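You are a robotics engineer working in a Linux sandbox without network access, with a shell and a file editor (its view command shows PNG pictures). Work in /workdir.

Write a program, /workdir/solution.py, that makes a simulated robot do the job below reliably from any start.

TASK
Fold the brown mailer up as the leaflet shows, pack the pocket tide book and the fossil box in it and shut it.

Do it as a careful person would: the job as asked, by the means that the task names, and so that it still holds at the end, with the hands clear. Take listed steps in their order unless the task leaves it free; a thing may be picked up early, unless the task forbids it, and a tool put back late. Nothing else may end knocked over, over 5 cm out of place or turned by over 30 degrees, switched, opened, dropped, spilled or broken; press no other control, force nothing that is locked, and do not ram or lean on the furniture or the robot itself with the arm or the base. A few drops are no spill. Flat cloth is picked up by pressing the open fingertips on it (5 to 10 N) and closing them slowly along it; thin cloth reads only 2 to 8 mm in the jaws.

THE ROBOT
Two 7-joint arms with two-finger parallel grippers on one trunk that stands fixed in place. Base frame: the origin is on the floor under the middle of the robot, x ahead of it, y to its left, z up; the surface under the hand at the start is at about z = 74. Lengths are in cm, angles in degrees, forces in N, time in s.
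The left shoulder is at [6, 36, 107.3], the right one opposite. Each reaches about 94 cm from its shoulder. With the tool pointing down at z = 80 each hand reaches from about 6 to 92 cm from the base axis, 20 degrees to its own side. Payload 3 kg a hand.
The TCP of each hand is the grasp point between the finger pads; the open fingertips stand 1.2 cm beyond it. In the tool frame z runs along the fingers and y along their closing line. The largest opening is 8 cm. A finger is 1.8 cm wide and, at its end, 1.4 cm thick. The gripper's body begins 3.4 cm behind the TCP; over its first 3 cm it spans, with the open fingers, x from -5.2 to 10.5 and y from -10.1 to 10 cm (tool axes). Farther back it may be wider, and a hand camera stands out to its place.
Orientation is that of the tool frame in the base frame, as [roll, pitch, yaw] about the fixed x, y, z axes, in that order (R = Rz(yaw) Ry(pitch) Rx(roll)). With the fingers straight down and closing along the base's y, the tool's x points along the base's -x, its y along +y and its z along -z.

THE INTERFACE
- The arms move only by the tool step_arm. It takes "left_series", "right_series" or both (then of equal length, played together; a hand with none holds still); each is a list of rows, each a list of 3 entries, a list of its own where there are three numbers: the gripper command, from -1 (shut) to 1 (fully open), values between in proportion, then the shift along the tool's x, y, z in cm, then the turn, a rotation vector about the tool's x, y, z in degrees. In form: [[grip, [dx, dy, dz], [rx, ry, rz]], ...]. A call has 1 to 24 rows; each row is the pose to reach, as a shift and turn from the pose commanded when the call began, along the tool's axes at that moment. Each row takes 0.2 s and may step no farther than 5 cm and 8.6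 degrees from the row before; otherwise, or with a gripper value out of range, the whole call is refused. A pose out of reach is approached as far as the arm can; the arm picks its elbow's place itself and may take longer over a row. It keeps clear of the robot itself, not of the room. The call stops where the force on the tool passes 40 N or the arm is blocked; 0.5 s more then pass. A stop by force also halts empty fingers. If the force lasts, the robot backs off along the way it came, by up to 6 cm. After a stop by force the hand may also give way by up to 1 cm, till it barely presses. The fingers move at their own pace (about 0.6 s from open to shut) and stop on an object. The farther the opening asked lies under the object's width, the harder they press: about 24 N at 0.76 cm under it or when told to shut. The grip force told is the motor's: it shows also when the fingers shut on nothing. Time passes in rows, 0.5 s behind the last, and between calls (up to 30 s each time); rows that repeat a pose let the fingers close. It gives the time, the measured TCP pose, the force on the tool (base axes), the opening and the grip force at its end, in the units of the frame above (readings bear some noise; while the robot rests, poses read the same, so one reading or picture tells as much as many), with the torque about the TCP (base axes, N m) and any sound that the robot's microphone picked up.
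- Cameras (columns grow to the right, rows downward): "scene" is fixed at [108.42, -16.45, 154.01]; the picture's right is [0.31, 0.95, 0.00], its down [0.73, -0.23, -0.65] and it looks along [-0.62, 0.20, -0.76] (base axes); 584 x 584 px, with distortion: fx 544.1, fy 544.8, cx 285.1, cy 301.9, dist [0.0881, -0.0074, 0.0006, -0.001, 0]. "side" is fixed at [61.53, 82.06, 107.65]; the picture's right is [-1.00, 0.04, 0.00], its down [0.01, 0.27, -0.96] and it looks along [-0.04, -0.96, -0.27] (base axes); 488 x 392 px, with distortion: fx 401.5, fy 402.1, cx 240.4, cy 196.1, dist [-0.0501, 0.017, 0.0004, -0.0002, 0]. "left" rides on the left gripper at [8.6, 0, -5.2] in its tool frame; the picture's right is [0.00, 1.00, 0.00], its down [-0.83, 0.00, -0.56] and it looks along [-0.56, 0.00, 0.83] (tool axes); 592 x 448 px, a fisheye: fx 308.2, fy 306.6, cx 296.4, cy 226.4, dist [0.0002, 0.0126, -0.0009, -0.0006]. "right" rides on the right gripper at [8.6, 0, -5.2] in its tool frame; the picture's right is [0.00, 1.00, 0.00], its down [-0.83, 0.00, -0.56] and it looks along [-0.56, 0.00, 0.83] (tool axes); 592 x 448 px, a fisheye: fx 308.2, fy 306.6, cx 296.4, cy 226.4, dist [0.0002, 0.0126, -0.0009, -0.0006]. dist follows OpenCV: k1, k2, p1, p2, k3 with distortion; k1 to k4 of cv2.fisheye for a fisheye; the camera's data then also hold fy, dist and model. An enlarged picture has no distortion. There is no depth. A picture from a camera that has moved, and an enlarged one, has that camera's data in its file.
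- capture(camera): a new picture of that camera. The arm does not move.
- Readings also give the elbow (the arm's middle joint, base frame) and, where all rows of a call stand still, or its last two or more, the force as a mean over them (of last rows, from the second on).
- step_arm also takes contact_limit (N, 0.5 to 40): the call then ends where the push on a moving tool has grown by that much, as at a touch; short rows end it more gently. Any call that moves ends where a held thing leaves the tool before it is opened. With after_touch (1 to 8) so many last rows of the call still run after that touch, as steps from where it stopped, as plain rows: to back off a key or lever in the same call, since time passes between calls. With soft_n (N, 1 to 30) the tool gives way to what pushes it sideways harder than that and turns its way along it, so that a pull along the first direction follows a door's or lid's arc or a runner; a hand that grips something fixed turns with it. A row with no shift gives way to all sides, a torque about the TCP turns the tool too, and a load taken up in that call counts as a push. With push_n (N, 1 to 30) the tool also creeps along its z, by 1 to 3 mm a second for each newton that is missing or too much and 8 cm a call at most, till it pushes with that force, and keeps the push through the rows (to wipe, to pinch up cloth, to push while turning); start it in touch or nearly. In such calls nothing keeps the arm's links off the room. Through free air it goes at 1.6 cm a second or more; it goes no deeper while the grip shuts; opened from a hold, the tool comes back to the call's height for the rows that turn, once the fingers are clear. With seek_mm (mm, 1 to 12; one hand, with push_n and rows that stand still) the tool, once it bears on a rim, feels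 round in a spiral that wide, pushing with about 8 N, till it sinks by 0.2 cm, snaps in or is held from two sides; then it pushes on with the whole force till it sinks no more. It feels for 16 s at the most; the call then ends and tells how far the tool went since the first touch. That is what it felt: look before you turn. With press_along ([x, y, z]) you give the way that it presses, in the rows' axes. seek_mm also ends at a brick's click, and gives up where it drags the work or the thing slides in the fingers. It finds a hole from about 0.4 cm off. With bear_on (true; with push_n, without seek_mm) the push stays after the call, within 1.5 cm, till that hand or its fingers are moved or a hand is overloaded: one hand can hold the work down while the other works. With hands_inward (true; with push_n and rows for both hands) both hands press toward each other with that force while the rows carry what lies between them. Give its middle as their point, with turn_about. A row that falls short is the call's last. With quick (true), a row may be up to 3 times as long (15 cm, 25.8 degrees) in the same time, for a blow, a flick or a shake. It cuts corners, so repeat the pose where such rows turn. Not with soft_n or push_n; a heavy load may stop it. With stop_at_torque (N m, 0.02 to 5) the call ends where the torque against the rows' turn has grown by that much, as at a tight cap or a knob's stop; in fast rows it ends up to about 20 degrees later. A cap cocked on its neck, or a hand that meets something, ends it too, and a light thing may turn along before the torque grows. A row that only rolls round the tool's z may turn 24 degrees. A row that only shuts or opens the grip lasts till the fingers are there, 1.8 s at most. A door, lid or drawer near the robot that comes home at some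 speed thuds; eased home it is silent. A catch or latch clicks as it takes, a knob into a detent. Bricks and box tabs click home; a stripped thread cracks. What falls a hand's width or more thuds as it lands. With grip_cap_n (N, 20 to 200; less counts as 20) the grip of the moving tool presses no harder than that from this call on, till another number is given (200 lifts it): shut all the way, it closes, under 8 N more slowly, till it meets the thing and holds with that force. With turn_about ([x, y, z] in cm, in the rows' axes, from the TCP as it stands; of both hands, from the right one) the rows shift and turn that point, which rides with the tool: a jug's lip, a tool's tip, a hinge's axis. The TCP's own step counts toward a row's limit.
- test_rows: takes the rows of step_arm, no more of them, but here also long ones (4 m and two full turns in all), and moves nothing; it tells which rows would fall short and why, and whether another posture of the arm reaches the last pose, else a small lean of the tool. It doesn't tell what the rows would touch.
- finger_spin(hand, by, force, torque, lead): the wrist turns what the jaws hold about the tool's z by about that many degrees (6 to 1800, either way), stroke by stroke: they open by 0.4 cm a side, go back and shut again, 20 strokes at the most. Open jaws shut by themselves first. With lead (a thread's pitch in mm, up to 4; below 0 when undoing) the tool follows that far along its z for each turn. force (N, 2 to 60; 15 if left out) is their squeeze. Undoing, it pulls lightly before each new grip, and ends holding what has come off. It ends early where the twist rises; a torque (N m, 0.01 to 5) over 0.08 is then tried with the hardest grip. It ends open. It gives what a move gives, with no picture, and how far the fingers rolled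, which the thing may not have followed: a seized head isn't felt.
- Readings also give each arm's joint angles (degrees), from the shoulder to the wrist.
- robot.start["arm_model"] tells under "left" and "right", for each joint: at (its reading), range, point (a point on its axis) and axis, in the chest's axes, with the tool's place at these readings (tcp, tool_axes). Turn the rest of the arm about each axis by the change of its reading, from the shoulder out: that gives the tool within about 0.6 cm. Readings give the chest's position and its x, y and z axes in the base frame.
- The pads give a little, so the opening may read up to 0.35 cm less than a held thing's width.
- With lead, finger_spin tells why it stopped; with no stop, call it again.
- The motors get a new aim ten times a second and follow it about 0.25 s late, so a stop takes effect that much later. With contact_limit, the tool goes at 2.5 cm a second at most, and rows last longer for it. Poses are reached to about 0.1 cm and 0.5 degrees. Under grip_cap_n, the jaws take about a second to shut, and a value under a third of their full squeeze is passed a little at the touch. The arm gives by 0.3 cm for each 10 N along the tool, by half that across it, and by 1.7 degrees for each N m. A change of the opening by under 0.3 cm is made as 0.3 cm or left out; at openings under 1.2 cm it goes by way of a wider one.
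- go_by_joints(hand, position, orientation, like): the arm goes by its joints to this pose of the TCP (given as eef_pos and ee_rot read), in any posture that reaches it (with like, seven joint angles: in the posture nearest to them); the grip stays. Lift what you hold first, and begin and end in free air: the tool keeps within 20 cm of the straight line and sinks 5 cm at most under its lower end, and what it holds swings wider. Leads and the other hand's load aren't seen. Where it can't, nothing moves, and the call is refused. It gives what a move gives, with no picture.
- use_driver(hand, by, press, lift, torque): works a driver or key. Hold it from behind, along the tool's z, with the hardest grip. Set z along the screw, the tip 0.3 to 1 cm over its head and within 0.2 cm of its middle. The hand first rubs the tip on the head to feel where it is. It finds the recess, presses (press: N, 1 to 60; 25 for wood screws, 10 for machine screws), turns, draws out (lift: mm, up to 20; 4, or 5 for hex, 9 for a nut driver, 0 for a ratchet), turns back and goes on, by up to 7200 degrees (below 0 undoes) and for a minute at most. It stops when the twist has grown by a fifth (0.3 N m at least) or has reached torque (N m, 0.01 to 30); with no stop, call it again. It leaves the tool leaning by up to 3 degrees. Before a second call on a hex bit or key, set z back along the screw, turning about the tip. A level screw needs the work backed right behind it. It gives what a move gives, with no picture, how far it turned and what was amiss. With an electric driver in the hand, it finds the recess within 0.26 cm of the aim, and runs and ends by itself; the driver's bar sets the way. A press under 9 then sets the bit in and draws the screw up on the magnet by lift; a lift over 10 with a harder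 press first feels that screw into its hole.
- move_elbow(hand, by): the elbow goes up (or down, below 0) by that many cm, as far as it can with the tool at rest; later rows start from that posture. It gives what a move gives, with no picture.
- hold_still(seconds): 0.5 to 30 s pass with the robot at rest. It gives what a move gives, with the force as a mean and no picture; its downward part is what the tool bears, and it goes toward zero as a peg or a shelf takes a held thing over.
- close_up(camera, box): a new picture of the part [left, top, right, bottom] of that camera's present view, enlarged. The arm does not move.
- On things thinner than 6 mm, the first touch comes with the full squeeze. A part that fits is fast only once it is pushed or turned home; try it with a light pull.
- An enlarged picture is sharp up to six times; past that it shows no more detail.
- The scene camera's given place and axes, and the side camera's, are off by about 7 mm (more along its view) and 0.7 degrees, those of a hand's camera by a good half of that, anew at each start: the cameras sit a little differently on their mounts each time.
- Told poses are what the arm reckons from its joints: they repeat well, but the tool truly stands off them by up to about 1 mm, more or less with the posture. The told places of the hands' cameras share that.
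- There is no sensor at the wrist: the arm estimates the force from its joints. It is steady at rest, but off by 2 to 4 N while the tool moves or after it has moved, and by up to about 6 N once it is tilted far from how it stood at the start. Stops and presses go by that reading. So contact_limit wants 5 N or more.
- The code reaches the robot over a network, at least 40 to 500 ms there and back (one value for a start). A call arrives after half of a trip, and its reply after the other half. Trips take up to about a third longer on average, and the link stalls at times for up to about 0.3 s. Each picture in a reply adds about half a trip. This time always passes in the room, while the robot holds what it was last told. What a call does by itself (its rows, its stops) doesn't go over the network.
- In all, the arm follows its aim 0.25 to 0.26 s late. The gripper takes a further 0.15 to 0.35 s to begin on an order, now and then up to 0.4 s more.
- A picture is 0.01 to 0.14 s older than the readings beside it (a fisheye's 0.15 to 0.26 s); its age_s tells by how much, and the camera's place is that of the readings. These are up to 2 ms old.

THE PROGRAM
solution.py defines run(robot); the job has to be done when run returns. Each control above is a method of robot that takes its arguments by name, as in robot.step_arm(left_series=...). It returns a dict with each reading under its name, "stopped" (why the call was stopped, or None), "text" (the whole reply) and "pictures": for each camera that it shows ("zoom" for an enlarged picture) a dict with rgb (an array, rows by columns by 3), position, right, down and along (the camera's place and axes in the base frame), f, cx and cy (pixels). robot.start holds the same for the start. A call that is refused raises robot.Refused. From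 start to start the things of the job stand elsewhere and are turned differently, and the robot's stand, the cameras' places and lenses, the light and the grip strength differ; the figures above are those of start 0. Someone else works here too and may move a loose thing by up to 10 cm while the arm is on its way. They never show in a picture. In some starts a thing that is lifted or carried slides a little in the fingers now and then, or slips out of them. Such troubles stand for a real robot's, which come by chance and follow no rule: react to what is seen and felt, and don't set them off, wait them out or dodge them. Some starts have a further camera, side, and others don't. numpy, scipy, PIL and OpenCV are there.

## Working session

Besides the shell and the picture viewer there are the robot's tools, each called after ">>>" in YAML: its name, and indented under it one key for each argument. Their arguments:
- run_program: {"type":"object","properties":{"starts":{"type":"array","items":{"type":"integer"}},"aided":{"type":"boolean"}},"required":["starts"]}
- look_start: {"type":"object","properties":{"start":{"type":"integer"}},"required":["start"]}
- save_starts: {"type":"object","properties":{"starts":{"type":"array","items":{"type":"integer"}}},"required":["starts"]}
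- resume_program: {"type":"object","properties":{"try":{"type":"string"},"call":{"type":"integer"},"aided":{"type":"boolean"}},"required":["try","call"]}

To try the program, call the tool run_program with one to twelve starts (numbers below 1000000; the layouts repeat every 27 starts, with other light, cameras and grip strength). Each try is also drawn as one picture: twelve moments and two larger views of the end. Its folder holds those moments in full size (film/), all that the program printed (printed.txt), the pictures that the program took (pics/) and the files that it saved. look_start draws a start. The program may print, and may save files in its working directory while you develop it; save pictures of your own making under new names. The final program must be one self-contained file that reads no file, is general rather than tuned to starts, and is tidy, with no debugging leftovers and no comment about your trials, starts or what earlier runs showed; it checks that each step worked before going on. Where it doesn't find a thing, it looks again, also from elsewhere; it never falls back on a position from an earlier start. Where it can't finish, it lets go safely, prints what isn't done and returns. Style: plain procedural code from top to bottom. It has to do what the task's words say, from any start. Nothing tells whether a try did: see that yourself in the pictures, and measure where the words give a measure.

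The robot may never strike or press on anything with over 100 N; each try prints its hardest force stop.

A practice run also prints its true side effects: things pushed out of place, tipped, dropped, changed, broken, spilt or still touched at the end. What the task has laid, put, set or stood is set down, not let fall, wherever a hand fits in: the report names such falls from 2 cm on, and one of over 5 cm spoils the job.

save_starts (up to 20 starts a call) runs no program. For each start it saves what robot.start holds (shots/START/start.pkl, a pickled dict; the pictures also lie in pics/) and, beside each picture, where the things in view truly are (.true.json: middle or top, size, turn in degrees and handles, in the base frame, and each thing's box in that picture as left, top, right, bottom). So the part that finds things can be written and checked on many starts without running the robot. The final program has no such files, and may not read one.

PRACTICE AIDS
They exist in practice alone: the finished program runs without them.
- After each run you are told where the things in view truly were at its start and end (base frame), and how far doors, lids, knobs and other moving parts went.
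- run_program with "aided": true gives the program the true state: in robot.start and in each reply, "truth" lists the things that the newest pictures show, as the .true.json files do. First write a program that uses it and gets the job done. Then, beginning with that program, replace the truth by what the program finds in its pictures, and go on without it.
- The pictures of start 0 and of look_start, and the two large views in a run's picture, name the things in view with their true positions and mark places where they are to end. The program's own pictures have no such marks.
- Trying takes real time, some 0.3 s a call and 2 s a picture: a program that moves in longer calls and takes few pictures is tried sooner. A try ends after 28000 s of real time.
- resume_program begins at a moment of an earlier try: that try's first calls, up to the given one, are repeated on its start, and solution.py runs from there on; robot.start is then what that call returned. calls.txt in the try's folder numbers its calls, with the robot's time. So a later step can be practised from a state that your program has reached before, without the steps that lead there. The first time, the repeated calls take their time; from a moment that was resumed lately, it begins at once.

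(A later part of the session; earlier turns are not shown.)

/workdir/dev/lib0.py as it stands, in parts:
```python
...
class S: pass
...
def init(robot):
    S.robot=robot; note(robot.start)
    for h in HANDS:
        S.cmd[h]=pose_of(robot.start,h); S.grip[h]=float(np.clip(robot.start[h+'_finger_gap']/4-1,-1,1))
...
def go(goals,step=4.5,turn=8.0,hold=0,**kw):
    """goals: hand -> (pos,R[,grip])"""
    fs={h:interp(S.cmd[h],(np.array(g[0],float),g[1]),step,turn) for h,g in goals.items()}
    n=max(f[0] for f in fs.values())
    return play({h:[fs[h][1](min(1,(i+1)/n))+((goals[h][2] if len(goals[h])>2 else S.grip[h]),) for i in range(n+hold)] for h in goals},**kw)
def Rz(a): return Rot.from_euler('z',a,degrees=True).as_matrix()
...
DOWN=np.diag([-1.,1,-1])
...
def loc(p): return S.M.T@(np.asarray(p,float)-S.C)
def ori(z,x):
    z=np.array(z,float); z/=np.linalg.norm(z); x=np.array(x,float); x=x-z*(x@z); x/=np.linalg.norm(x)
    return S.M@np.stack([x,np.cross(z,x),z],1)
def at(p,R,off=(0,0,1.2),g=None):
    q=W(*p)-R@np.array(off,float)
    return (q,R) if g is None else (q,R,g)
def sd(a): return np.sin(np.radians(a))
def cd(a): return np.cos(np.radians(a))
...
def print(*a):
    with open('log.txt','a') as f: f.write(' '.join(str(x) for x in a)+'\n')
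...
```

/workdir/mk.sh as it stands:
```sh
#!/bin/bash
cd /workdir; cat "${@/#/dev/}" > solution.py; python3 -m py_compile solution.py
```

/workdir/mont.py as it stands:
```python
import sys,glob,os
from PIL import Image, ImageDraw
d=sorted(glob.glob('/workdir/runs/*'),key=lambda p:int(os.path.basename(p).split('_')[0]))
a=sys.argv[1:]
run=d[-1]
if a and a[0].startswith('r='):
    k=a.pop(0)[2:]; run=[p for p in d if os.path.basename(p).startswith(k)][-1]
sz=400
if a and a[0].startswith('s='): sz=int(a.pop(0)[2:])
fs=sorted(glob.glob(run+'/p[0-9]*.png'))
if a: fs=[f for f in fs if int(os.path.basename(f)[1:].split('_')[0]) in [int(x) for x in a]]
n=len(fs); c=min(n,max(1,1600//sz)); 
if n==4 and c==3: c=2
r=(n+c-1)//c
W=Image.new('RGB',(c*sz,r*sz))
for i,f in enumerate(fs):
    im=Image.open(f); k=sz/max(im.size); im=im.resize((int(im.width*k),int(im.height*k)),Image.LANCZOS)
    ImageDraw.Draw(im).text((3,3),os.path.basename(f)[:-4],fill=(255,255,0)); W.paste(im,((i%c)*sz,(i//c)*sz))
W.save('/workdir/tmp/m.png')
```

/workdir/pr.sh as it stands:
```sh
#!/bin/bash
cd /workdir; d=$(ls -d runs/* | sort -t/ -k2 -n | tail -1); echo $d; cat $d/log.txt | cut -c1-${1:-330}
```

>>> run_program:
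  starts: [0]
  aided: true

```text
start 0: the program ran to its end; ended at 30 s after 18 calls; force stops 0; side effects: mailer front is still touched; mailer back is still touched; mailer lid is still touched; picture: runs/013_start0/film.png
truly, at the start (base frame, cm): brown mailer middle [49.6, 3.9, 74.1], turned -98.0 degrees; pocket tide book middle [64.6, 28.4, 75.6], turned 113.0 degrees; brown mailer inside top [50.0, 3.8, 74.3], turned -98.0 degrees; fossil box middle [55.1, -28.9, 75.6], turned -147.0 degrees; brown mailer left inner wall middle [52.2, 22.0, 74.1], turned to 0.0 degrees (shut 90.0, open 0.0); brown mailer left wall top middle [51.7, 18.8, 74.1], turned to 0.0 degrees (shut 90.0, open 0.0); brown mailer left outer wall middle [51.3, 15.5, 74.1], turned to -0.0 degrees (shut 90.0, open 0.0); brown mailer left back ear middle [59.5, 13.5, 74.1], turned to 0.0 degrees (shut 90.0, open 0.0); loan board middle [64.6, 28.4, 74.4], turned 29.0 degrees; brown mailer left front ear middle [42.8, 15.9, 74.1], turned to -0.0 degrees (shut 90.0, open 0.0); brown mailer left lid wing middle [67.9, 11.1, 74.1], turned to 0.0 degrees (shut 90.0, open 0.0); brown mailer right back ear middle [56.4, -8.2, 74.1], turned to 0.0 degrees (shut 90.0, open 0.0); brown mailer back wall middle [58.1, 2.6, 74.1], turned to -0.0 degrees (shut 90.0, open 0.0); brown mailer right lid wing middle [65.1, -8.4, 74.1], turned to 0.0 degrees (shut 90.0, open 0.0); brown mailer right inner wall middle [46.9, -14.3, 74.1], turned to 0.0 degrees (shut 90.0, open 0.0); brown mailer right wall top middle [47.4, -11.1, 74.1], turned to 0.0 degrees (shut 90.0, open 0.0)
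truly, at the end (base frame, cm): brown mailer middle [50.2, 3.8, 75.0], turned -98.0 degrees; pocket tide book middle [64.6, 28.4, 75.6], turned 113.0 degrees; brown mailer inside top [50.6, 3.7, 75.1], turned -98.0 degrees; fossil box middle [55.1, -28.9, 75.6], turned -147.0 degrees; brown mailer lid middle [67.0, 1.4, 74.1], turned to 1.1 degrees (shut 90.0, open 0.0); brown mailer front wall middle [41.8, 5.0, 76.4], turned to 3.6 degrees (shut 90.0, open 0.0); brown mailer back wall middle [58.7, 2.6, 74.2], turned to 6.7 degrees (shut 90.0, open 0.0); brown mailer right front ear middle [40.4, -5.9, 76.4], turned to 0.0 degrees (shut 90.0, open 0.0); brown mailer tuck flap middle [75.0, 0.2, 74.2], turned to 0.0 degrees (shut 90.0, open 0.0); brown mailer right lid wing middle [65.7, -8.4, 74.2], turned to 0.0 degrees (shut 90.0, open 0.0); brown mailer left lid wing middle [68.5, 11.1, 74.2], turned to 0.0 degrees (shut 90.0, open 0.0); brown mailer right outer wall middle [48.5, -7.9, 75.0], turned to -0.0 degrees (shut 90.0, open 0.0); brown mailer right back ear middle [57.0, -8.3, 74.2], turned to 0.0 degrees (shut 90.0, open 0.0); brown mailer left front ear middle [43.5, 15.8, 76.4], turned to 0.0 degrees (shut 90.0, open 0.0); brown mailer left back ear middle [60.1, 13.5, 74.2], turned to 0.0 degrees (shut 90.0, open 0.0); brown mailer right wall top middle [48.1, -11.2, 75.0], turned to -0.0 degrees (shut 90.0, open 0.0)
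truly, parts that move: brown mailer left inner wall turns from 90 (shut) to 0 (open) degrees: 0 at the start, 0 to 0 on the way, 0 at the end; brown mailer left wall top turns from 90 (shut) to 0 (open) degrees: 0 at the start, 0 to 0 on the way, 0 at the end; brown mailer left outer wall turns from 90 (shut) to 0 (open) degrees: -0 at the start, -0 to -0 on the way, -0 at the end; brown mailer left back ear turns from 90 (shut) to 0 (open) degrees: 0 at the start, 0 to 0 on the way, 0 at the end; brown mailer left front ear turns from 90 (shut) to 0 (open) degrees: -0 at the start, -0 to -0 on the way, 0 at the end; brown mailer left lid wing turns from 90 (shut) to 0 (open) degrees: 0 at the start, 0 to 0 on the way, 0 at the end; brown mailer right back ear turns from 90 (shut) to 0 (open) degrees: 0 at the start, 0 to 0 on the way, 0 at the end; brown mailer back wall turns from 90 (shut) to 0 (open) degrees: -0 at the start, -0 to 6.7 on the way, 6.7 at the end
```

```bash
cd /workdir; ./pr.sh; python3 mont.py s=320 0 1 2 3 4 7 9 11 12 13
```

```text
runs/013_start0
hold: | l err[0.02 0.05 0.69] F[-2.  -3.6 13.2] g7.98
touch: | r err[-0.   -0.37 -0.01] F[ 2.4 -8.7  1.6] g8.01
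lift16: | r err[-0.01 -0.4  -0.07] F[  3.4 -10.3  -3. ] g8.01
  [0 l0] M[0.06 0.31 0.7 ] y-98.0 t4 b=3 f=1 lid=1
lift32: | r err[ 0.02 -0.58 -0.02] F[  1.2 -10.7   0.3] g8.01
  [1 l8] M[0.02 0.61 1.  ] y-98.0 t8 b=7 f=4 lid=1
  !! right hand out of reach, approached as far as the arm can: row 2 (row 2: the arm would meet the other arm; short by 0.3 cm and 0.0 degrees)
lift48: | r err[0. 0. 0.] F[  1.3 -10.7   0.4] g8.01
  [2 l16] M[0.02 0.61 1.  ] y-98.0 t8 b=7 f=4 lid=1
  !! right hand out of reach, approached as far as the arm can: row 1 (row 1: the arm would meet the other arm; short by 2.1 cm and 1.0 degrees)
lift64: | r err[0. 0. 0.] F[  1.3 -10.7   0.4] g8.01
  [3 l24] M[0.02 0.61 1.  ] y-98.0 t8 b=7 f=4 lid=1
  !! right hand out of reach, approached as far as the arm can: row 1 (row 1: the arm would meet the other arm; short by 3.4 cm and 1.0 degrees)
  [4 rel] M[0.02 0.61 1.  ] y-98.0 t8 b=7 f=4 lid=1
```

View /workdir/tmp/m.png

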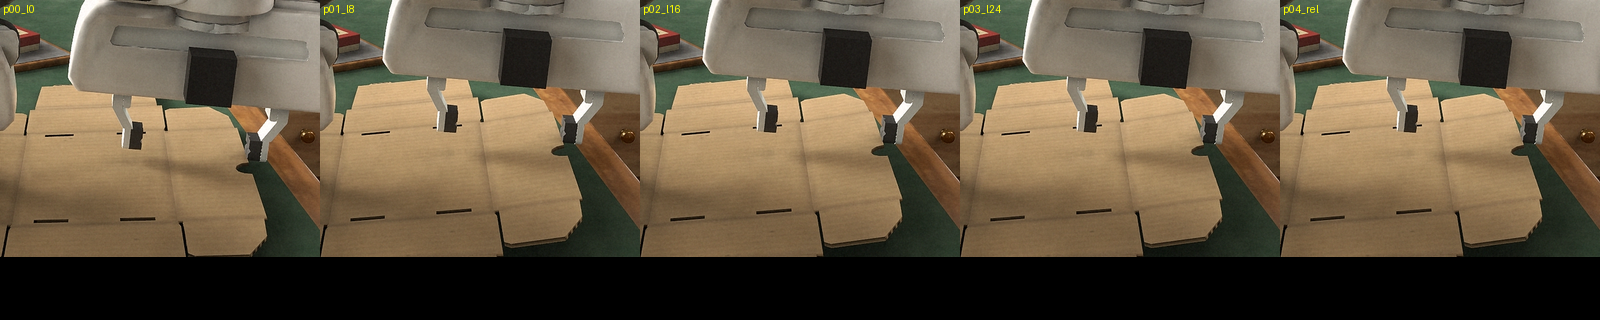

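```bash
cd /workdir; cat >> dev/lib0.py <<'E'
def test(h,poses):
    p0,R0=S.cmd[h]
    rows=[[float(q[2]) if len(q)>2 else S.grip[h],(R0.T@(q[0]-p0)).tolist(),Rot.from_matrix(R0.T@q[1]).as_rotvec(degrees=True).tolist()] for q in poses]
    return S.robot.test_rows(**{h+'_series':rows})
E
cat > dev/e8.py <<'E'
import re
def run(robot):
    init(robot); S.M=Rz(-90); S.C=np.array([55,0,86.])
    first=True
    def lean(t,x): return ori((-sd(t),0,-cd(t)),x)
    for ln,RL in (('Lblock0',lean(0,(-1,0,0))),('Lblock20',lean(-20,(-1,0,0))),('Lblock40',lean(-40,(-1,0,0))),('Lend0',lean(0,(0,-1,0))),('Lend30',lean(-30,(0,-1,0))),('Lcam0',lean(0,(1,0,0))),('Lcam40',lean(-40,(1,0,0)))):
        go({'left':at((-10,0,0),RL,g=-1),'right':at((25,0,0),DOWN,g=-1)},hold=1)
        go({'left':at((0,0,0),RL,g=-1)},hold=1)
        out=[]
        for rn,RR in (('block0',lean(0,(1,0,0))),('block20',lean(20,(1,0,0))),('block40',lean(40,(1,0,0))),('end0',lean(0,(0,-1,0))),('end30',lean(30,(0,-1,0))),('cam0',lean(0,(-1,0,0))),('cam40',lean(40,(-1,0,0)))):
            res=[]
            for dz in (0,6,12):
                r=test('right',[at((30,0,dz),RR),at((27,0,dz),RR),at((-3,0,dz),RR)])
                if first: print(r['text'],list(r.keys())); first=False
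                m=re.findall(r'row (\d+)[^;]*?(other arm|stretched|joint|itself|[a-z]+); short by ([\d.]+)',r['text'])
                res.append(' '.join(f'{float(c)-3:.1f}' + ('' if (a,b)==('3','other arm') else f'({a}{b})') for a,b,c in m) or r['text'][:60])
            out.append(rn+':'+'/'.join(res))
        print(ln,*out)
E
./mk.sh lib0.py e8.py
```

```text
(no output)
```

>>> run_program:
  starts: [0]
  aided: true

```text
start 0: the program ran to its end; ended at 71 s after 161 calls; force stops 0; side effects: none; picture: runs/014_start0/film.png
truly, at the start (base frame, cm): brown mailer middle [49.6, 3.9, 74.1], turned -98.0 degrees; pocket tide book middle [64.6, 28.4, 75.6], turned 113.0 degrees; brown mailer inside top [50.0, 3.8, 74.3], turned -98.0 degrees; fossil box middle [55.1, -28.9, 75.6], turned -147.0 degrees; brown mailer left inner wall middle [52.2, 22.0, 74.1], turned to 0.0 degrees (shut 90.0, open 0.0); brown mailer left wall top middle [51.7, 18.8, 74.1], turned to 0.0 degrees (shut 90.0, open 0.0); brown mailer left outer wall middle [51.3, 15.5, 74.1], turned to -0.0 degrees (shut 90.0, open 0.0); brown mailer left back ear middle [59.5, 13.5, 74.1], turned to 0.0 degrees (shut 90.0, open 0.0); loan board middle [64.6, 28.4, 74.4], turned 29.0 degrees; brown mailer left front ear middle [42.8, 15.9, 74.1], turned to -0.0 degrees (shut 90.0, open 0.0); brown mailer left lid wing middle [67.9, 11.1, 74.1], turned to 0.0 degrees (shut 90.0, open 0.0); brown mailer right back ear middle [56.4, -8.2, 74.1], turned to 0.0 degrees (shut 90.0, open 0.0); brown mailer back wall middle [58.1, 2.6, 74.1], turned to -0.0 degrees (shut 90.0, open 0.0); brown mailer right lid wing middle [65.1, -8.4, 74.1], turned to 0.0 degrees (shut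 90.0, open 0.0); brown mailer right inner wall middle [46.9, -14.3, 74.1], turned to 0.0 degrees (shut 90.0, open 0.0); brown mailer right wall top middle [47.4, -11.1, 74.1], turned to 0.0 degrees (shut 90.0, open 0.0)
truly, at the end (base frame, cm): brown mailer middle [49.6, 3.9, 74.1], turned -98.0 degrees; pocket tide book middle [64.6, 28.4, 75.6], turned 113.0 degrees; brown mailer inside top [50.0, 3.8, 74.3], turned -98.0 degrees; fossil box middle [55.1, -28.9, 75.6], turned -147.0 degrees; brown mailer back wall middle [58.1, 2.6, 74.1], turned to -0.0 degrees (shut 90.0, open 0.0); loan board middle [55.1, -28.9, 74.4], turned 116.0 degrees; brown mailer right back ear middle [56.4, -8.2, 74.1], turned to 0.0 degrees (shut 90.0, open 0.0); brown mailer right outer wall middle [47.9, -7.8, 74.1], turned to -0.0 degrees (shut 90.0, open 0.0); brown mailer lid middle [66.4, 1.4, 74.1], turned to -0.0 degrees (shut 90.0, open 0.0); brown mailer right lid wing middle [65.1, -8.4, 74.1], turned to 0.0 degrees (shut 90.0, open 0.0); brown mailer left back ear middle [59.5, 13.5, 74.1], turned to 0.0 degrees (shut 90.0, open 0.0); brown mailer right inner wall middle [46.9, -14.3, 74.1], turned to 0.0 degrees (shut 90.0, open 0.0); brown mailer right wall top middle [47.4, -11.1, 74.1], turned to 0.0 degrees (shut 90.0, open 0.0); brown mailer front wall middle [41.1, 5.1, 74.1], turned to 0.0 degrees (shut 90.0, open 0.0); brown mailer left outer wall middle [51.3, 15.5, 74.1], turned to -0.0 degrees (shut 90.0, open 0.0); brown mailer left lid wing middle [67.9, 11.1, 74.1], turned to 0.0 degrees (shut 90.0, open 0.0)
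truly, parts that move: brown mailer left inner wall turns from 90 (shut) to 0 (open) degrees: 0 at the start, 0 to 0 on the way, 0 at the end; brown mailer left wall top turns from 90 (shut) to 0 (open) degrees: 0 at the start, 0 to 0 on the way, 0 at the end; brown mailer left outer wall turns from 90 (shut) to 0 (open) degrees: -0 at the start, -0 to -0 on the way, -0 at the end; brown mailer left back ear turns from 90 (shut) to 0 (open) degrees: 0 at the start, 0 to 0 on the way, 0 at the end; brown mailer left front ear turns from 90 (shut) to 0 (open) degrees: -0 at the start, -0 to -0 on the way, -0 at the end; brown mailer left lid wing turns from 90 (shut) to 0 (open) degrees: 0 at the start, 0 to 0 on the way, 0 at the end; brown mailer right back ear turns from 90 (shut) to 0 (open) degrees: 0 at the start, 0 to 0 on the way, 0 at the end; brown mailer back wall turns from 90 (shut) to 0 (open) degrees: -0 at the start, -0 to -0 on the way, -0 at the end
```

```bash
cd /workdir; ./pr.sh 700
```

```text
runs/014_start0
right hand would fall short: row 3 (row 3: the arm would meet the other arm; short by 13.0 cm and 0.0 degrees; no clear posture reaches the last pose from here) ['stopped', 'text', 'right hand would fall short', 'truth', 'pictures']
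Lblock0 block0:10.0/10.0/10.0 block20:3.9/7.4/7.7 block40:-2.6/2.7/5.1 end0:9.8/15.2/15.1 end30:0.9/10.4/10.7 cam0:14.5/12.1/15.7 cam40:-1.0/8.2/8.1
Lblock20 block0:3.9/2.9/3.9 block20:-2.4/-0.8/1.1 block40:every row is in reach/every row is in reach/-1.8 end0:3.9/9.1/8.7 end30:-1.5/3.9/3.2 cam0:11.0/8.4/8.8 cam40:every row is in reach/2.1/0.1
Lblock40 block0:0.0/0.0/0.6 block20:every row is in reach/every row is in reach/every row is in reach block40:every row is in reach/every row is in reach/every row is in reach end0:-0.1/3.2/3.5 end30:every row is in reach/-1.1/-0.4 cam0:5.9/4.6/1.9 cam40:every row is in reach/every row is in reach/every row is in reach
Lend0 block0:10.0/9.9/10.0 block20:4.0/6.4/7.7 block40:-0.1/2.6/5.1 end0:10.0/15.1/15.2 end30:1.0/10.2/10.7 cam0:16.0/15.0/15.7 cam40:1.0/8.2/8.2
Lend30 block0:4.9/5.0/5.0 block20:-1.4/-1.3/1.2 block40:every row is in reach/every row is in reach/-2.5 end0:5.0/6.8/8.7 end30:-2.3/2.0/5.0 cam0:10.6/9.1/6.2 cam40:every row is in reach/0.2/1.7
Lcam0 block0:10.0/9.9/10.5 block20:4.0/6.2/7.7 block40:-2.6/3.1/5.1 end0:9.9/16.7/15.1 end30:0.7/10.1/10.7 cam0:18.0/17.0/15.7 cam40:1.9/8.2/8.2
Lcam40 block0:4.1/4.1/4.8 block20:every row is in reach/-1.0/1.6 block40:every row is in reach/every row is in reach/-1.4 end0:4.1/4.6/10.0 end30:every row is in reach/1.9/5.4 cam0:4.0/4.1/9.3 cam40:every row is in reach/-0.9/3.2
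```

```bash
cd /workdir; cat > dev/e8.py <<'E'
import re
def run(robot):
    init(robot); S.M=Rz(-90); S.C=np.array([55,0,86.])
    def lean(t,x): return ori((-sd(t),0,-cd(t)),x)
    for ln,RL in (('Lblock0',lean(0,(-1,0,0))),('Lblock20',lean(-20,(-1,0,0))),('Lblock40',lean(-40,(-1,0,0))),('Lend0',lean(0,(0,-1,0))),('Lcam0',lean(0,(1,0,0)))):
        go({'left':at((-10,0,0),RL,g=-1),'right':at((25,0,0),DOWN,g=-1)},hold=1)
        go({'left':at((0,0,0),RL,g=-1)},hold=1)
        out=[]
        for rn,RR in (('block0',lean(0,(1,0,0))),('block20',lean(20,(1,0,0))),('block40',lean(40,(1,0,0))),('end0',lean(0,(0,-1,0))),('end30',lean(30,(0,-1,0))),('cam0',lean(0,(-1,0,0)))):
            res=[]
            for dz in (0,6):
                us=np.linspace(27,-0.5,23)
                r=test('right',[at((30,0,dz),RR)]+[at((u,0,dz),RR) for u in us])
                m=re.findall(r'\(row (\d+): ([^;]*); short by ([\d.]+)',r['text'])
                if m:
                    a,b,c=m[0]; res.append(f'{us[int(a)-2]+float(c):.1f}'+('' if 'other arm' in b else b))
                else: res.append('free')
            out.append(rn+':'+'/'.join(res))
        print(ln,*out)
    RL=lean(-20,(-1,0,0)); go({'left':at((0,0,0),RL,g=-1)},hold=1)
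    for rn,RR,end in (('block0',lean(0,(1,0,0)),5),('end0',lean(0,(0,-1,0)),11)):
        go({'right':at((25,0,0),RR,g=-1)},hold=1)
        r=go({'right':at((end,0,0),RR)},step=0.5,contact_limit=8); print(rn,loc(r['right_eef_pos']),r['right_wrist_force'])
        go({'right':at((25,0,0),RR)})
E
./mk.sh lib0.py e8.py
```

```text
(no output)
```

>>> run_program:
  starts: [0]
  aided: true

```text
start 0: the program ran to its end; ended at 71 s after 79 calls; force stops 0; side effects: none; picture: runs/015_start0/film.png
truly, at the start (base frame, cm): brown mailer middle [49.6, 3.9, 74.1], turned -98.0 degrees; pocket tide book middle [64.6, 28.4, 75.6], turned 113.0 degrees; brown mailer inside top [50.0, 3.8, 74.3], turned -98.0 degrees; fossil box middle [55.1, -28.9, 75.6], turned -147.0 degrees; brown mailer left inner wall middle [52.2, 22.0, 74.1], turned to 0.0 degrees (shut 90.0, open 0.0); brown mailer left wall top middle [51.7, 18.8, 74.1], turned to 0.0 degrees (shut 90.0, open 0.0); brown mailer left outer wall middle [51.3, 15.5, 74.1], turned to -0.0 degrees (shut 90.0, open 0.0); brown mailer left back ear middle [59.5, 13.5, 74.1], turned to 0.0 degrees (shut 90.0, open 0.0); loan board middle [64.6, 28.4, 74.4], turned 29.0 degrees; brown mailer left front ear middle [42.8, 15.9, 74.1], turned to -0.0 degrees (shut 90.0, open 0.0); brown mailer left lid wing middle [67.9, 11.1, 74.1], turned to 0.0 degrees (shut 90.0, open 0.0); brown mailer right back ear middle [56.4, -8.2, 74.1], turned to 0.0 degrees (shut 90.0, open 0.0); brown mailer back wall middle [58.1, 2.6, 74.1], turned to -0.0 degrees (shut 90.0, open 0.0); brown mailer right lid wing middle [65.1, -8.4, 74.1], turned to 0.0 degrees (shut 90.0, open 0.0); brown mailer right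 inner wall middle [46.9, -14.3, 74.1], turned to 0.0 degrees (shut 90.0, open 0.0); brown mailer right wall top middle [47.4, -11.1, 74.1], turned to 0.0 degrees (shut 90.0, open 0.0)
truly, at the end (base frame, cm): brown mailer middle [49.6, 3.9, 74.1], turned -98.0 degrees; pocket tide book middle [64.6, 28.4, 75.6], turned 113.0 degrees; brown mailer inside top [50.0, 3.8, 74.3], turned -98.0 degrees; fossil box middle [55.1, -28.9, 75.6], turned -147.0 degrees; brown mailer back wall middle [58.1, 2.6, 74.1], turned to -0.0 degrees (shut 90.0, open 0.0); loan board middle [55.1, -28.9, 74.4], turned 116.0 degrees; brown mailer right back ear middle [56.4, -8.2, 74.1], turned to 0.0 degrees (shut 90.0, open 0.0); brown mailer lid middle [66.4, 1.4, 74.1], turned to -0.0 degrees (shut 90.0, open 0.0); brown mailer right outer wall middle [47.9, -7.8, 74.1], turned to -0.0 degrees (shut 90.0, open 0.0); brown mailer left back ear middle [59.5, 13.5, 74.1], turned to 0.0 degrees (shut 90.0, open 0.0); brown mailer right lid wing middle [65.1, -8.4, 74.1], turned to 0.0 degrees (shut 90.0, open 0.0); brown mailer right inner wall middle [46.9, -14.3, 74.1], turned to 0.0 degrees (shut 90.0, open 0.0); brown mailer right wall top middle [47.4, -11.1, 74.1], turned to 0.0 degrees (shut 90.0, open 0.0); brown mailer front wall middle [41.1, 5.1, 74.1], turned to 0.0 degrees (shut 90.0, open 0.0); brown mailer left outer wall middle [51.3, 15.5, 74.1], turned to -0.0 degrees (shut 90.0, open 0.0); brown mailer left lid wing middle [67.9, 11.1, 74.1], turned to 0.0 degrees (shut 90.0, open 0.0)
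truly, parts that move: brown mailer left inner wall turns from 90 (shut) to 0 (open) degrees: 0 at the start, 0 to 0 on the way, 0 at the end; brown mailer left wall top turns from 90 (shut) to 0 (open) degrees: 0 at the start, 0 to 0 on the way, 0 at the end; brown mailer left outer wall turns from 90 (shut) to 0 (open) degrees: -0 at the start, -0 to -0 on the way, -0 at the end; brown mailer left back ear turns from 90 (shut) to 0 (open) degrees: 0 at the start, 0 to 0 on the way, 0 at the end; brown mailer left front ear turns from 90 (shut) to 0 (open) degrees: -0 at the start, -0 to -0 on the way, -0 at the end; brown mailer left lid wing turns from 90 (shut) to 0 (open) degrees: 0 at the start, 0 to 0 on the way, 0 at the end; brown mailer right back ear turns from 90 (shut) to 0 (open) degrees: 0 at the start, 0 to 0 on the way, 0 at the end; brown mailer back wall turns from 90 (shut) to 0 (open) degrees: -0 at the start, -0 to -0 on the way, -0 at the end
```

```bash
cd /workdir; ./pr.sh 700
```

```text
runs/015_start0
Lblock0 block0:9.6/9.3 block20:3.9/7.3 block40:free/2.7 end0:9.6/15.2 end30:0.4/10.3 cam0:14.4/12.2
Lblock20 block0:3.9/3.3 block20:free/free block40:free/free end0:3.9/9.2 end30:free/3.9 cam0:10.7/8.3
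Lblock40 block0:0.0/0.0 block20:free/free block40:free/free end0:0.1/3.2 end30:free/free cam0:5.8/4.5
Lend0 block0:9.4/9.4 block20:3.6/6.3 block40:-0.2/2.5 end0:9.3/15.1 end30:0.1/10.2 cam0:15.7/13.8
Lcam0 block0:9.4/9.4 block20:3.2/6.2 block40:free/2.9 end0:9.4/15.1 end30:0.5/10.1 cam0:17.5/15.7
  !! stopped in row 17 (right hand): the force on the tool changed by as much as was asked (hand on the other arm); the commanded pose now lies on the row's line, as far along as the tool got
block0 [7.68 0.05 1.16] [0.7, -3.1, -1.9]
  !! stopped in row 14 (right hand): the force on the tool changed by as much as was asked (hand on the other arm); the commanded pose now lies on the row's line, as far along as the tool got
end0 [12.31 -0.01  1.29] [-0.4, -0.8, -1.6]
```

```bash
cd /workdir && ls && cat mk.sh pr.sh mont.py && cat dev/lib0.py && ls dev tmp
```

```text
__pycache__
dev
mk.sh
mont.py
pics
pr.sh
runs
shots
solution.py
start0
tmp
#!/bin/bash
cd /workdir; cat "${@/#/dev/}" > solution.py; python3 -m py_compile solution.py
#!/bin/bash
cd /workdir; d=$(ls -d runs/* | sort -t/ -k2 -n | tail -1); echo $d; cat $d/log.txt | cut -c1-${1:-330}
import sys,glob,os
from PIL import Image, ImageDraw
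d=sorted(glob.glob('/workdir/runs/*'),key=lambda p:int(os.path.basename(p).split('_')[0]))
a=sys.argv[1:]
run=d[-1]
if a and a[0].startswith('r='):
    k=a.pop(0)[2:]; run=[p for p in d if os.path.basename(p).startswith(k)][-1]
sz=400
if a and a[0].startswith('s='): sz=int(a.pop(0)[2:])
fs=sorted(glob.glob(run+'/p[0-9]*.png'))
if a: fs=[f for f in fs if int(os.path.basename(f)[1:].split('_')[0]) in [int(x) for x in a]]
n=len(fs); c=min(n,max(1,1600//sz)); 
if n==4 and c==3: c=2
r=(n+c-1)//c
W=Image.new('RGB',(c*sz,r*sz))
for i,f in enumerate(fs):
    im=Image.open(f); k=sz/max(im.size); im=im.resize((int(im.width*k),int(im.height*k)),Image.LANCZOS)
    ImageDraw.Draw(im).text((3,3),os.path.basename(f)[:-4],fill=(255,255,0)); W.paste(im,((i%c)*sz,(i//c)*sz))
W.save('/workdir/tmp/m.png')
import numpy as np, cv2, json, pickle, time
from PIL import Image
from scipy.spatial.transform import Rotation as Rot, Slerp
np.set_printoptions(precision=2, suppress=True, linewidth=160)
HANDS=('left','right')
class S: pass
S.cmd={}; S.grip={}; S.last=None; S.truth={}
def pose_of(r,h):
    return np.array(r[h+'_eef_pos'],float), Rot.from_euler('xyz',r[h+'_ee_rot'],degrees=True).as_matrix()
def note(r):
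    S.last=r
    for t in r.get('truth') or []:
        S.truth[t['name']]=t
    return r
def init(robot):
    S.robot=robot; note(robot.start)
    for h in HANDS:
        S.cmd[h]=pose_of(robot.start,h); S.grip[h]=float(np.clip(robot.start[h+'_finger_gap']/4-1,-1,1))
def save(r,cam,name):
    p=r['pictures'][cam]
    Image.fromarray(p['rgb']).save(name+'.png')
    pickle.dump(p,open(name+'.pkl','wb'))
def interp(a,b,step=4.5,turn=8.0):
    (p0,R0),(p1,R1)=a,b
    rv=Rot.from_matrix(R0.T@R1).as_rotvec()
    n=max(1,int(np.ceil(max(np.linalg.norm(p1-p0)/step,np.degrees(np.linalg.norm(rv))/turn))))
    return n,(lambda t:(p0+(p1-p0)*t,R0@Rot.from_rotvec(rv*t).as_matrix()))
def play(paths,**kw):
    """paths: hand -> list of (pos,R,grip)"""
    n=max(len(v) for v in paths.values())
    paths={h:list(v)+[v[-1]]*(n-len(v)) for h,v in paths.items()}
    k=int(np.ceil(n/24)); m=int(np.ceil(n/k))
    for i in range(0,n,m):
        a={}
        for h,v in paths.items():
            p0,R0=S.cmd[h]
            a[h+'_series']=[[float(g),(R0.T@(p-p0)).tolist(),Rot.from_matrix(R0.T@R).as_rotvec(degrees=True).tolist()] for p,R,g in v[i:i+m]]
        r=note(S.robot.step_arm(**a,**kw))
        for h,v in paths.items():
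            p,R,g=v[i:i+m][-1]; S.cmd[h]=(p,R); S.grip[h]=g
            if r['stopped'] or h+' hand out of reach' in r['text']: S.cmd[h]=pose_of(r,h)
        extra=[l for l in r['text'].split('\n') if not l.startswith(('left_','right_','clock','chest','left joints','right joints','stops so far'))]
        if extra: print('  !!',*extra)
        if r['stopped']: break
    return r
def go(goals,step=4.5,turn=8.0,hold=0,**kw):
    """goals: hand -> (pos,R[,grip])"""
    fs={h:interp(S.cmd[h],(np.array(g[0],float),g[1]),step,turn) for h,g in goals.items()}
    n=max(f[0] for f in fs.values())
    return play({h:[fs[h][1](min(1,(i+1)/n))+((goals[h][2] if len(goals[h])>2 else S.grip[h]),) for i in range(n+hold)] for h in goals},**kw)
def Rz(a): return Rot.from_euler('z',a,degrees=True).as_matrix()
def Rx(a): return Rot.from_euler('x',a,degrees=True).as_matrix()
def Ry(a): return Rot.from_euler('y',a,degrees=True).as_matrix()
DOWN=np.diag([-1.,1,-1])
SHORT={'left':'L','right':'R','front':'f','back':'b'}
def sname(n):
    return ''.join(SHORT.get(w,w) for w in n.replace('brown mailer ','').replace(' wall','').split())
def setframe():
    t=S.truth['brown mailer']; S.M=Rz(t['yaw']); S.C=np.array([t['centre'][0],t['centre'][1],74.0])
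def W(u,v,z): return S.C+S.M@np.array([u,v,z],float)
def loc(p): return S.M.T@(np.asarray(p,float)-S.C)
def ori(z,x):
    z=np.array(z,float); z/=np.linalg.norm(z); x=np.array(x,float); x=x-z*(x@z); x/=np.linalg.norm(x)
    return S.M@np.stack([x,np.cross(z,x),z],1)
def at(p,R,off=(0,0,1.2),g=None):
    q=W(*p)-R@np.array(off,float)
    return (q,R) if g is None else (q,R,g)
def sd(a): return np.sin(np.radians(a))
def cd(a): return np.cos(np.radians(a))
def rep(tag,hands='lr'):
    r=S.last
    s=f'{tag}:'
    for h in HANDS:
        if h[0] not in hands: continue
        if h+'_eef_pos' in r:
            p,R=pose_of(r,h)
            s+=f' | {h[0]} err{S.M.T@(p-S.cmd[h][0])} F{(S.M.T@np.array(r[h+"_wrist_force"])).round(1)} g{r[h+"_finger_gap"]}'
    print(s)
S.npic=0
def look(tag,cam='scene',half=None,centre=(0,3,3)):
    keep=S.last
    if half:
        p=S.robot.start['pictures'][cam] if cam in S.robot.start['pictures'] else S.robot.capture(camera=cam)['pictures'][cam]
        d=W(*centre)-p['position']; z=d@p['along']; x=p['f']*(d@p['right'])/z+p['cx']; y=p['f']*(d@p['down'])/z+p['cy']; k=p['f']*half/z
        H,Wd=p['rgb'].shape[:2]
        r=S.robot.close_up(camera=cam,box=[int(max(0,x-k)),int(max(0,y-k)),int(min(Wd,x+k)),int(min(H,y+k))]); key='zoom'
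    else:
        r=S.robot.capture(camera=cam); key=cam
    note(r); S.last=keep
    save(r,key,f'p{S.npic:02d}_{tag}'); S.npic+=1
    tr=r.get('truth') or []
    s=' '.join(f"{sname(t['name'])}={t['now']:.0f}" for t in sorted(tr,key=lambda t:t['name']) if 'now' in t and abs(t['now'])>0.45)
    m=[t for t in tr if t['name']=='brown mailer']
    if m: s=f"M{loc(m[0]['centre'])} y{m[0]['yaw']} t{m[0]['tilt']} "+s
    print(f'  [{S.npic-1} {tag}]',s)
    return r
_log=[]
def print(*a):
    with open('log.txt','a') as f: f.write(' '.join(str(x) for x in a)+'\n')
def arc(h,R,o,pts,g,**kw):
    return play({h:[at(p,R,o,g) for p in pts]},**kw)
def zoom(tag,cam,box):
    keep=S.last; q=note(S.robot.close_up(camera=cam,box=box)); S.last=keep; save(q,'zoom',f'p{S.npic:02d}_{tag}'); S.npic+=1
    print(f'  [{S.npic-1} {tag}]',' '.join(f"{sname(t['name'])}={t['now']}" for t in q['truth'] if 'now' in t and abs(t['now'])>0.2))
def G(w): return float(np.clip(w/4-1,-1,1))
def hold(h,uv,R,g=1,press=0.7,off=(0,0,1.2)):
    go({h:at((*uv,3),R,off,g)},hold=1); go({h:at((*uv,0.6),R,off)},step=1,hold=1); go({h:at((*uv,0.26-press),R,off)},step=0.1,hold=1); rep('hold',h[0])
def edge_lift(h,edge,out,xdir,r,amax,pre=0.4,tilt=4,w=8,watch=None,step=2):
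    out=np.array([*out,0.]); e=np.array([*edge,0.]); Z=np.array([0,0,1.])
    R=ori(-out*sd(tilt)-Z*cd(tilt),xdir); s=np.sign((S.M.T@R)[:,1]@out); o=(0,s*w/2,1.2); g=G(w); z0=1.4*sd(tilt)
    go({h:at(e+out*0.8+Z*3,R,o,g)},hold=1); go({h:at(e+out*0.8+Z*(z0+0.3),R,o,g)},step=1,hold=1)
    go({h:at(e+out*0.8+Z*z0,R,o,g)},step=0.1)
    go({h:at(e-out*pre+Z*z0,R,o,g)},step=0.12,hold=1); rep('touch',h[0])
    c=e-out*r+Z*0.13; a0=np.degrees(np.arcsin((z0-0.13)/r))
    P=lambda a,rr: at(c+(out*cd(a)+Z*sd(a))*rr,R,o,g)
    rows=[P(a,r-pre) for a in np.arange(step,amax+0.1,step)]
    k=8 if watch else 24
    for i in range(0,len(rows),k):
        play({h:rows[i:i+k]}); rep(f'lift{(i+k)*step}',h[0])
        if watch: watch(i)
    play({h:[P(amax,r-pre+d) for d in (0.2,0.4,0.7,1,1.5)]})
def test(h,poses):
    p0,R0=S.cmd[h]
    rows=[[float(q[2]) if len(q)>2 else S.grip[h],(R0.T@(q[0]-p0)).tolist(),Rot.from_matrix(R0.T@q[1]).as_rotvec(degrees=True).tolist()] for q in poses]
    return S.robot.test_rows(**{h+'_series':rows})
dev:
cam.py
e1.py
e2.py
e3.py
e4.py
e5.py
e6.py
e7.py
e8.py
lib0.py

tmp:
m.png
mos.npy
mos.py
tab.py
```

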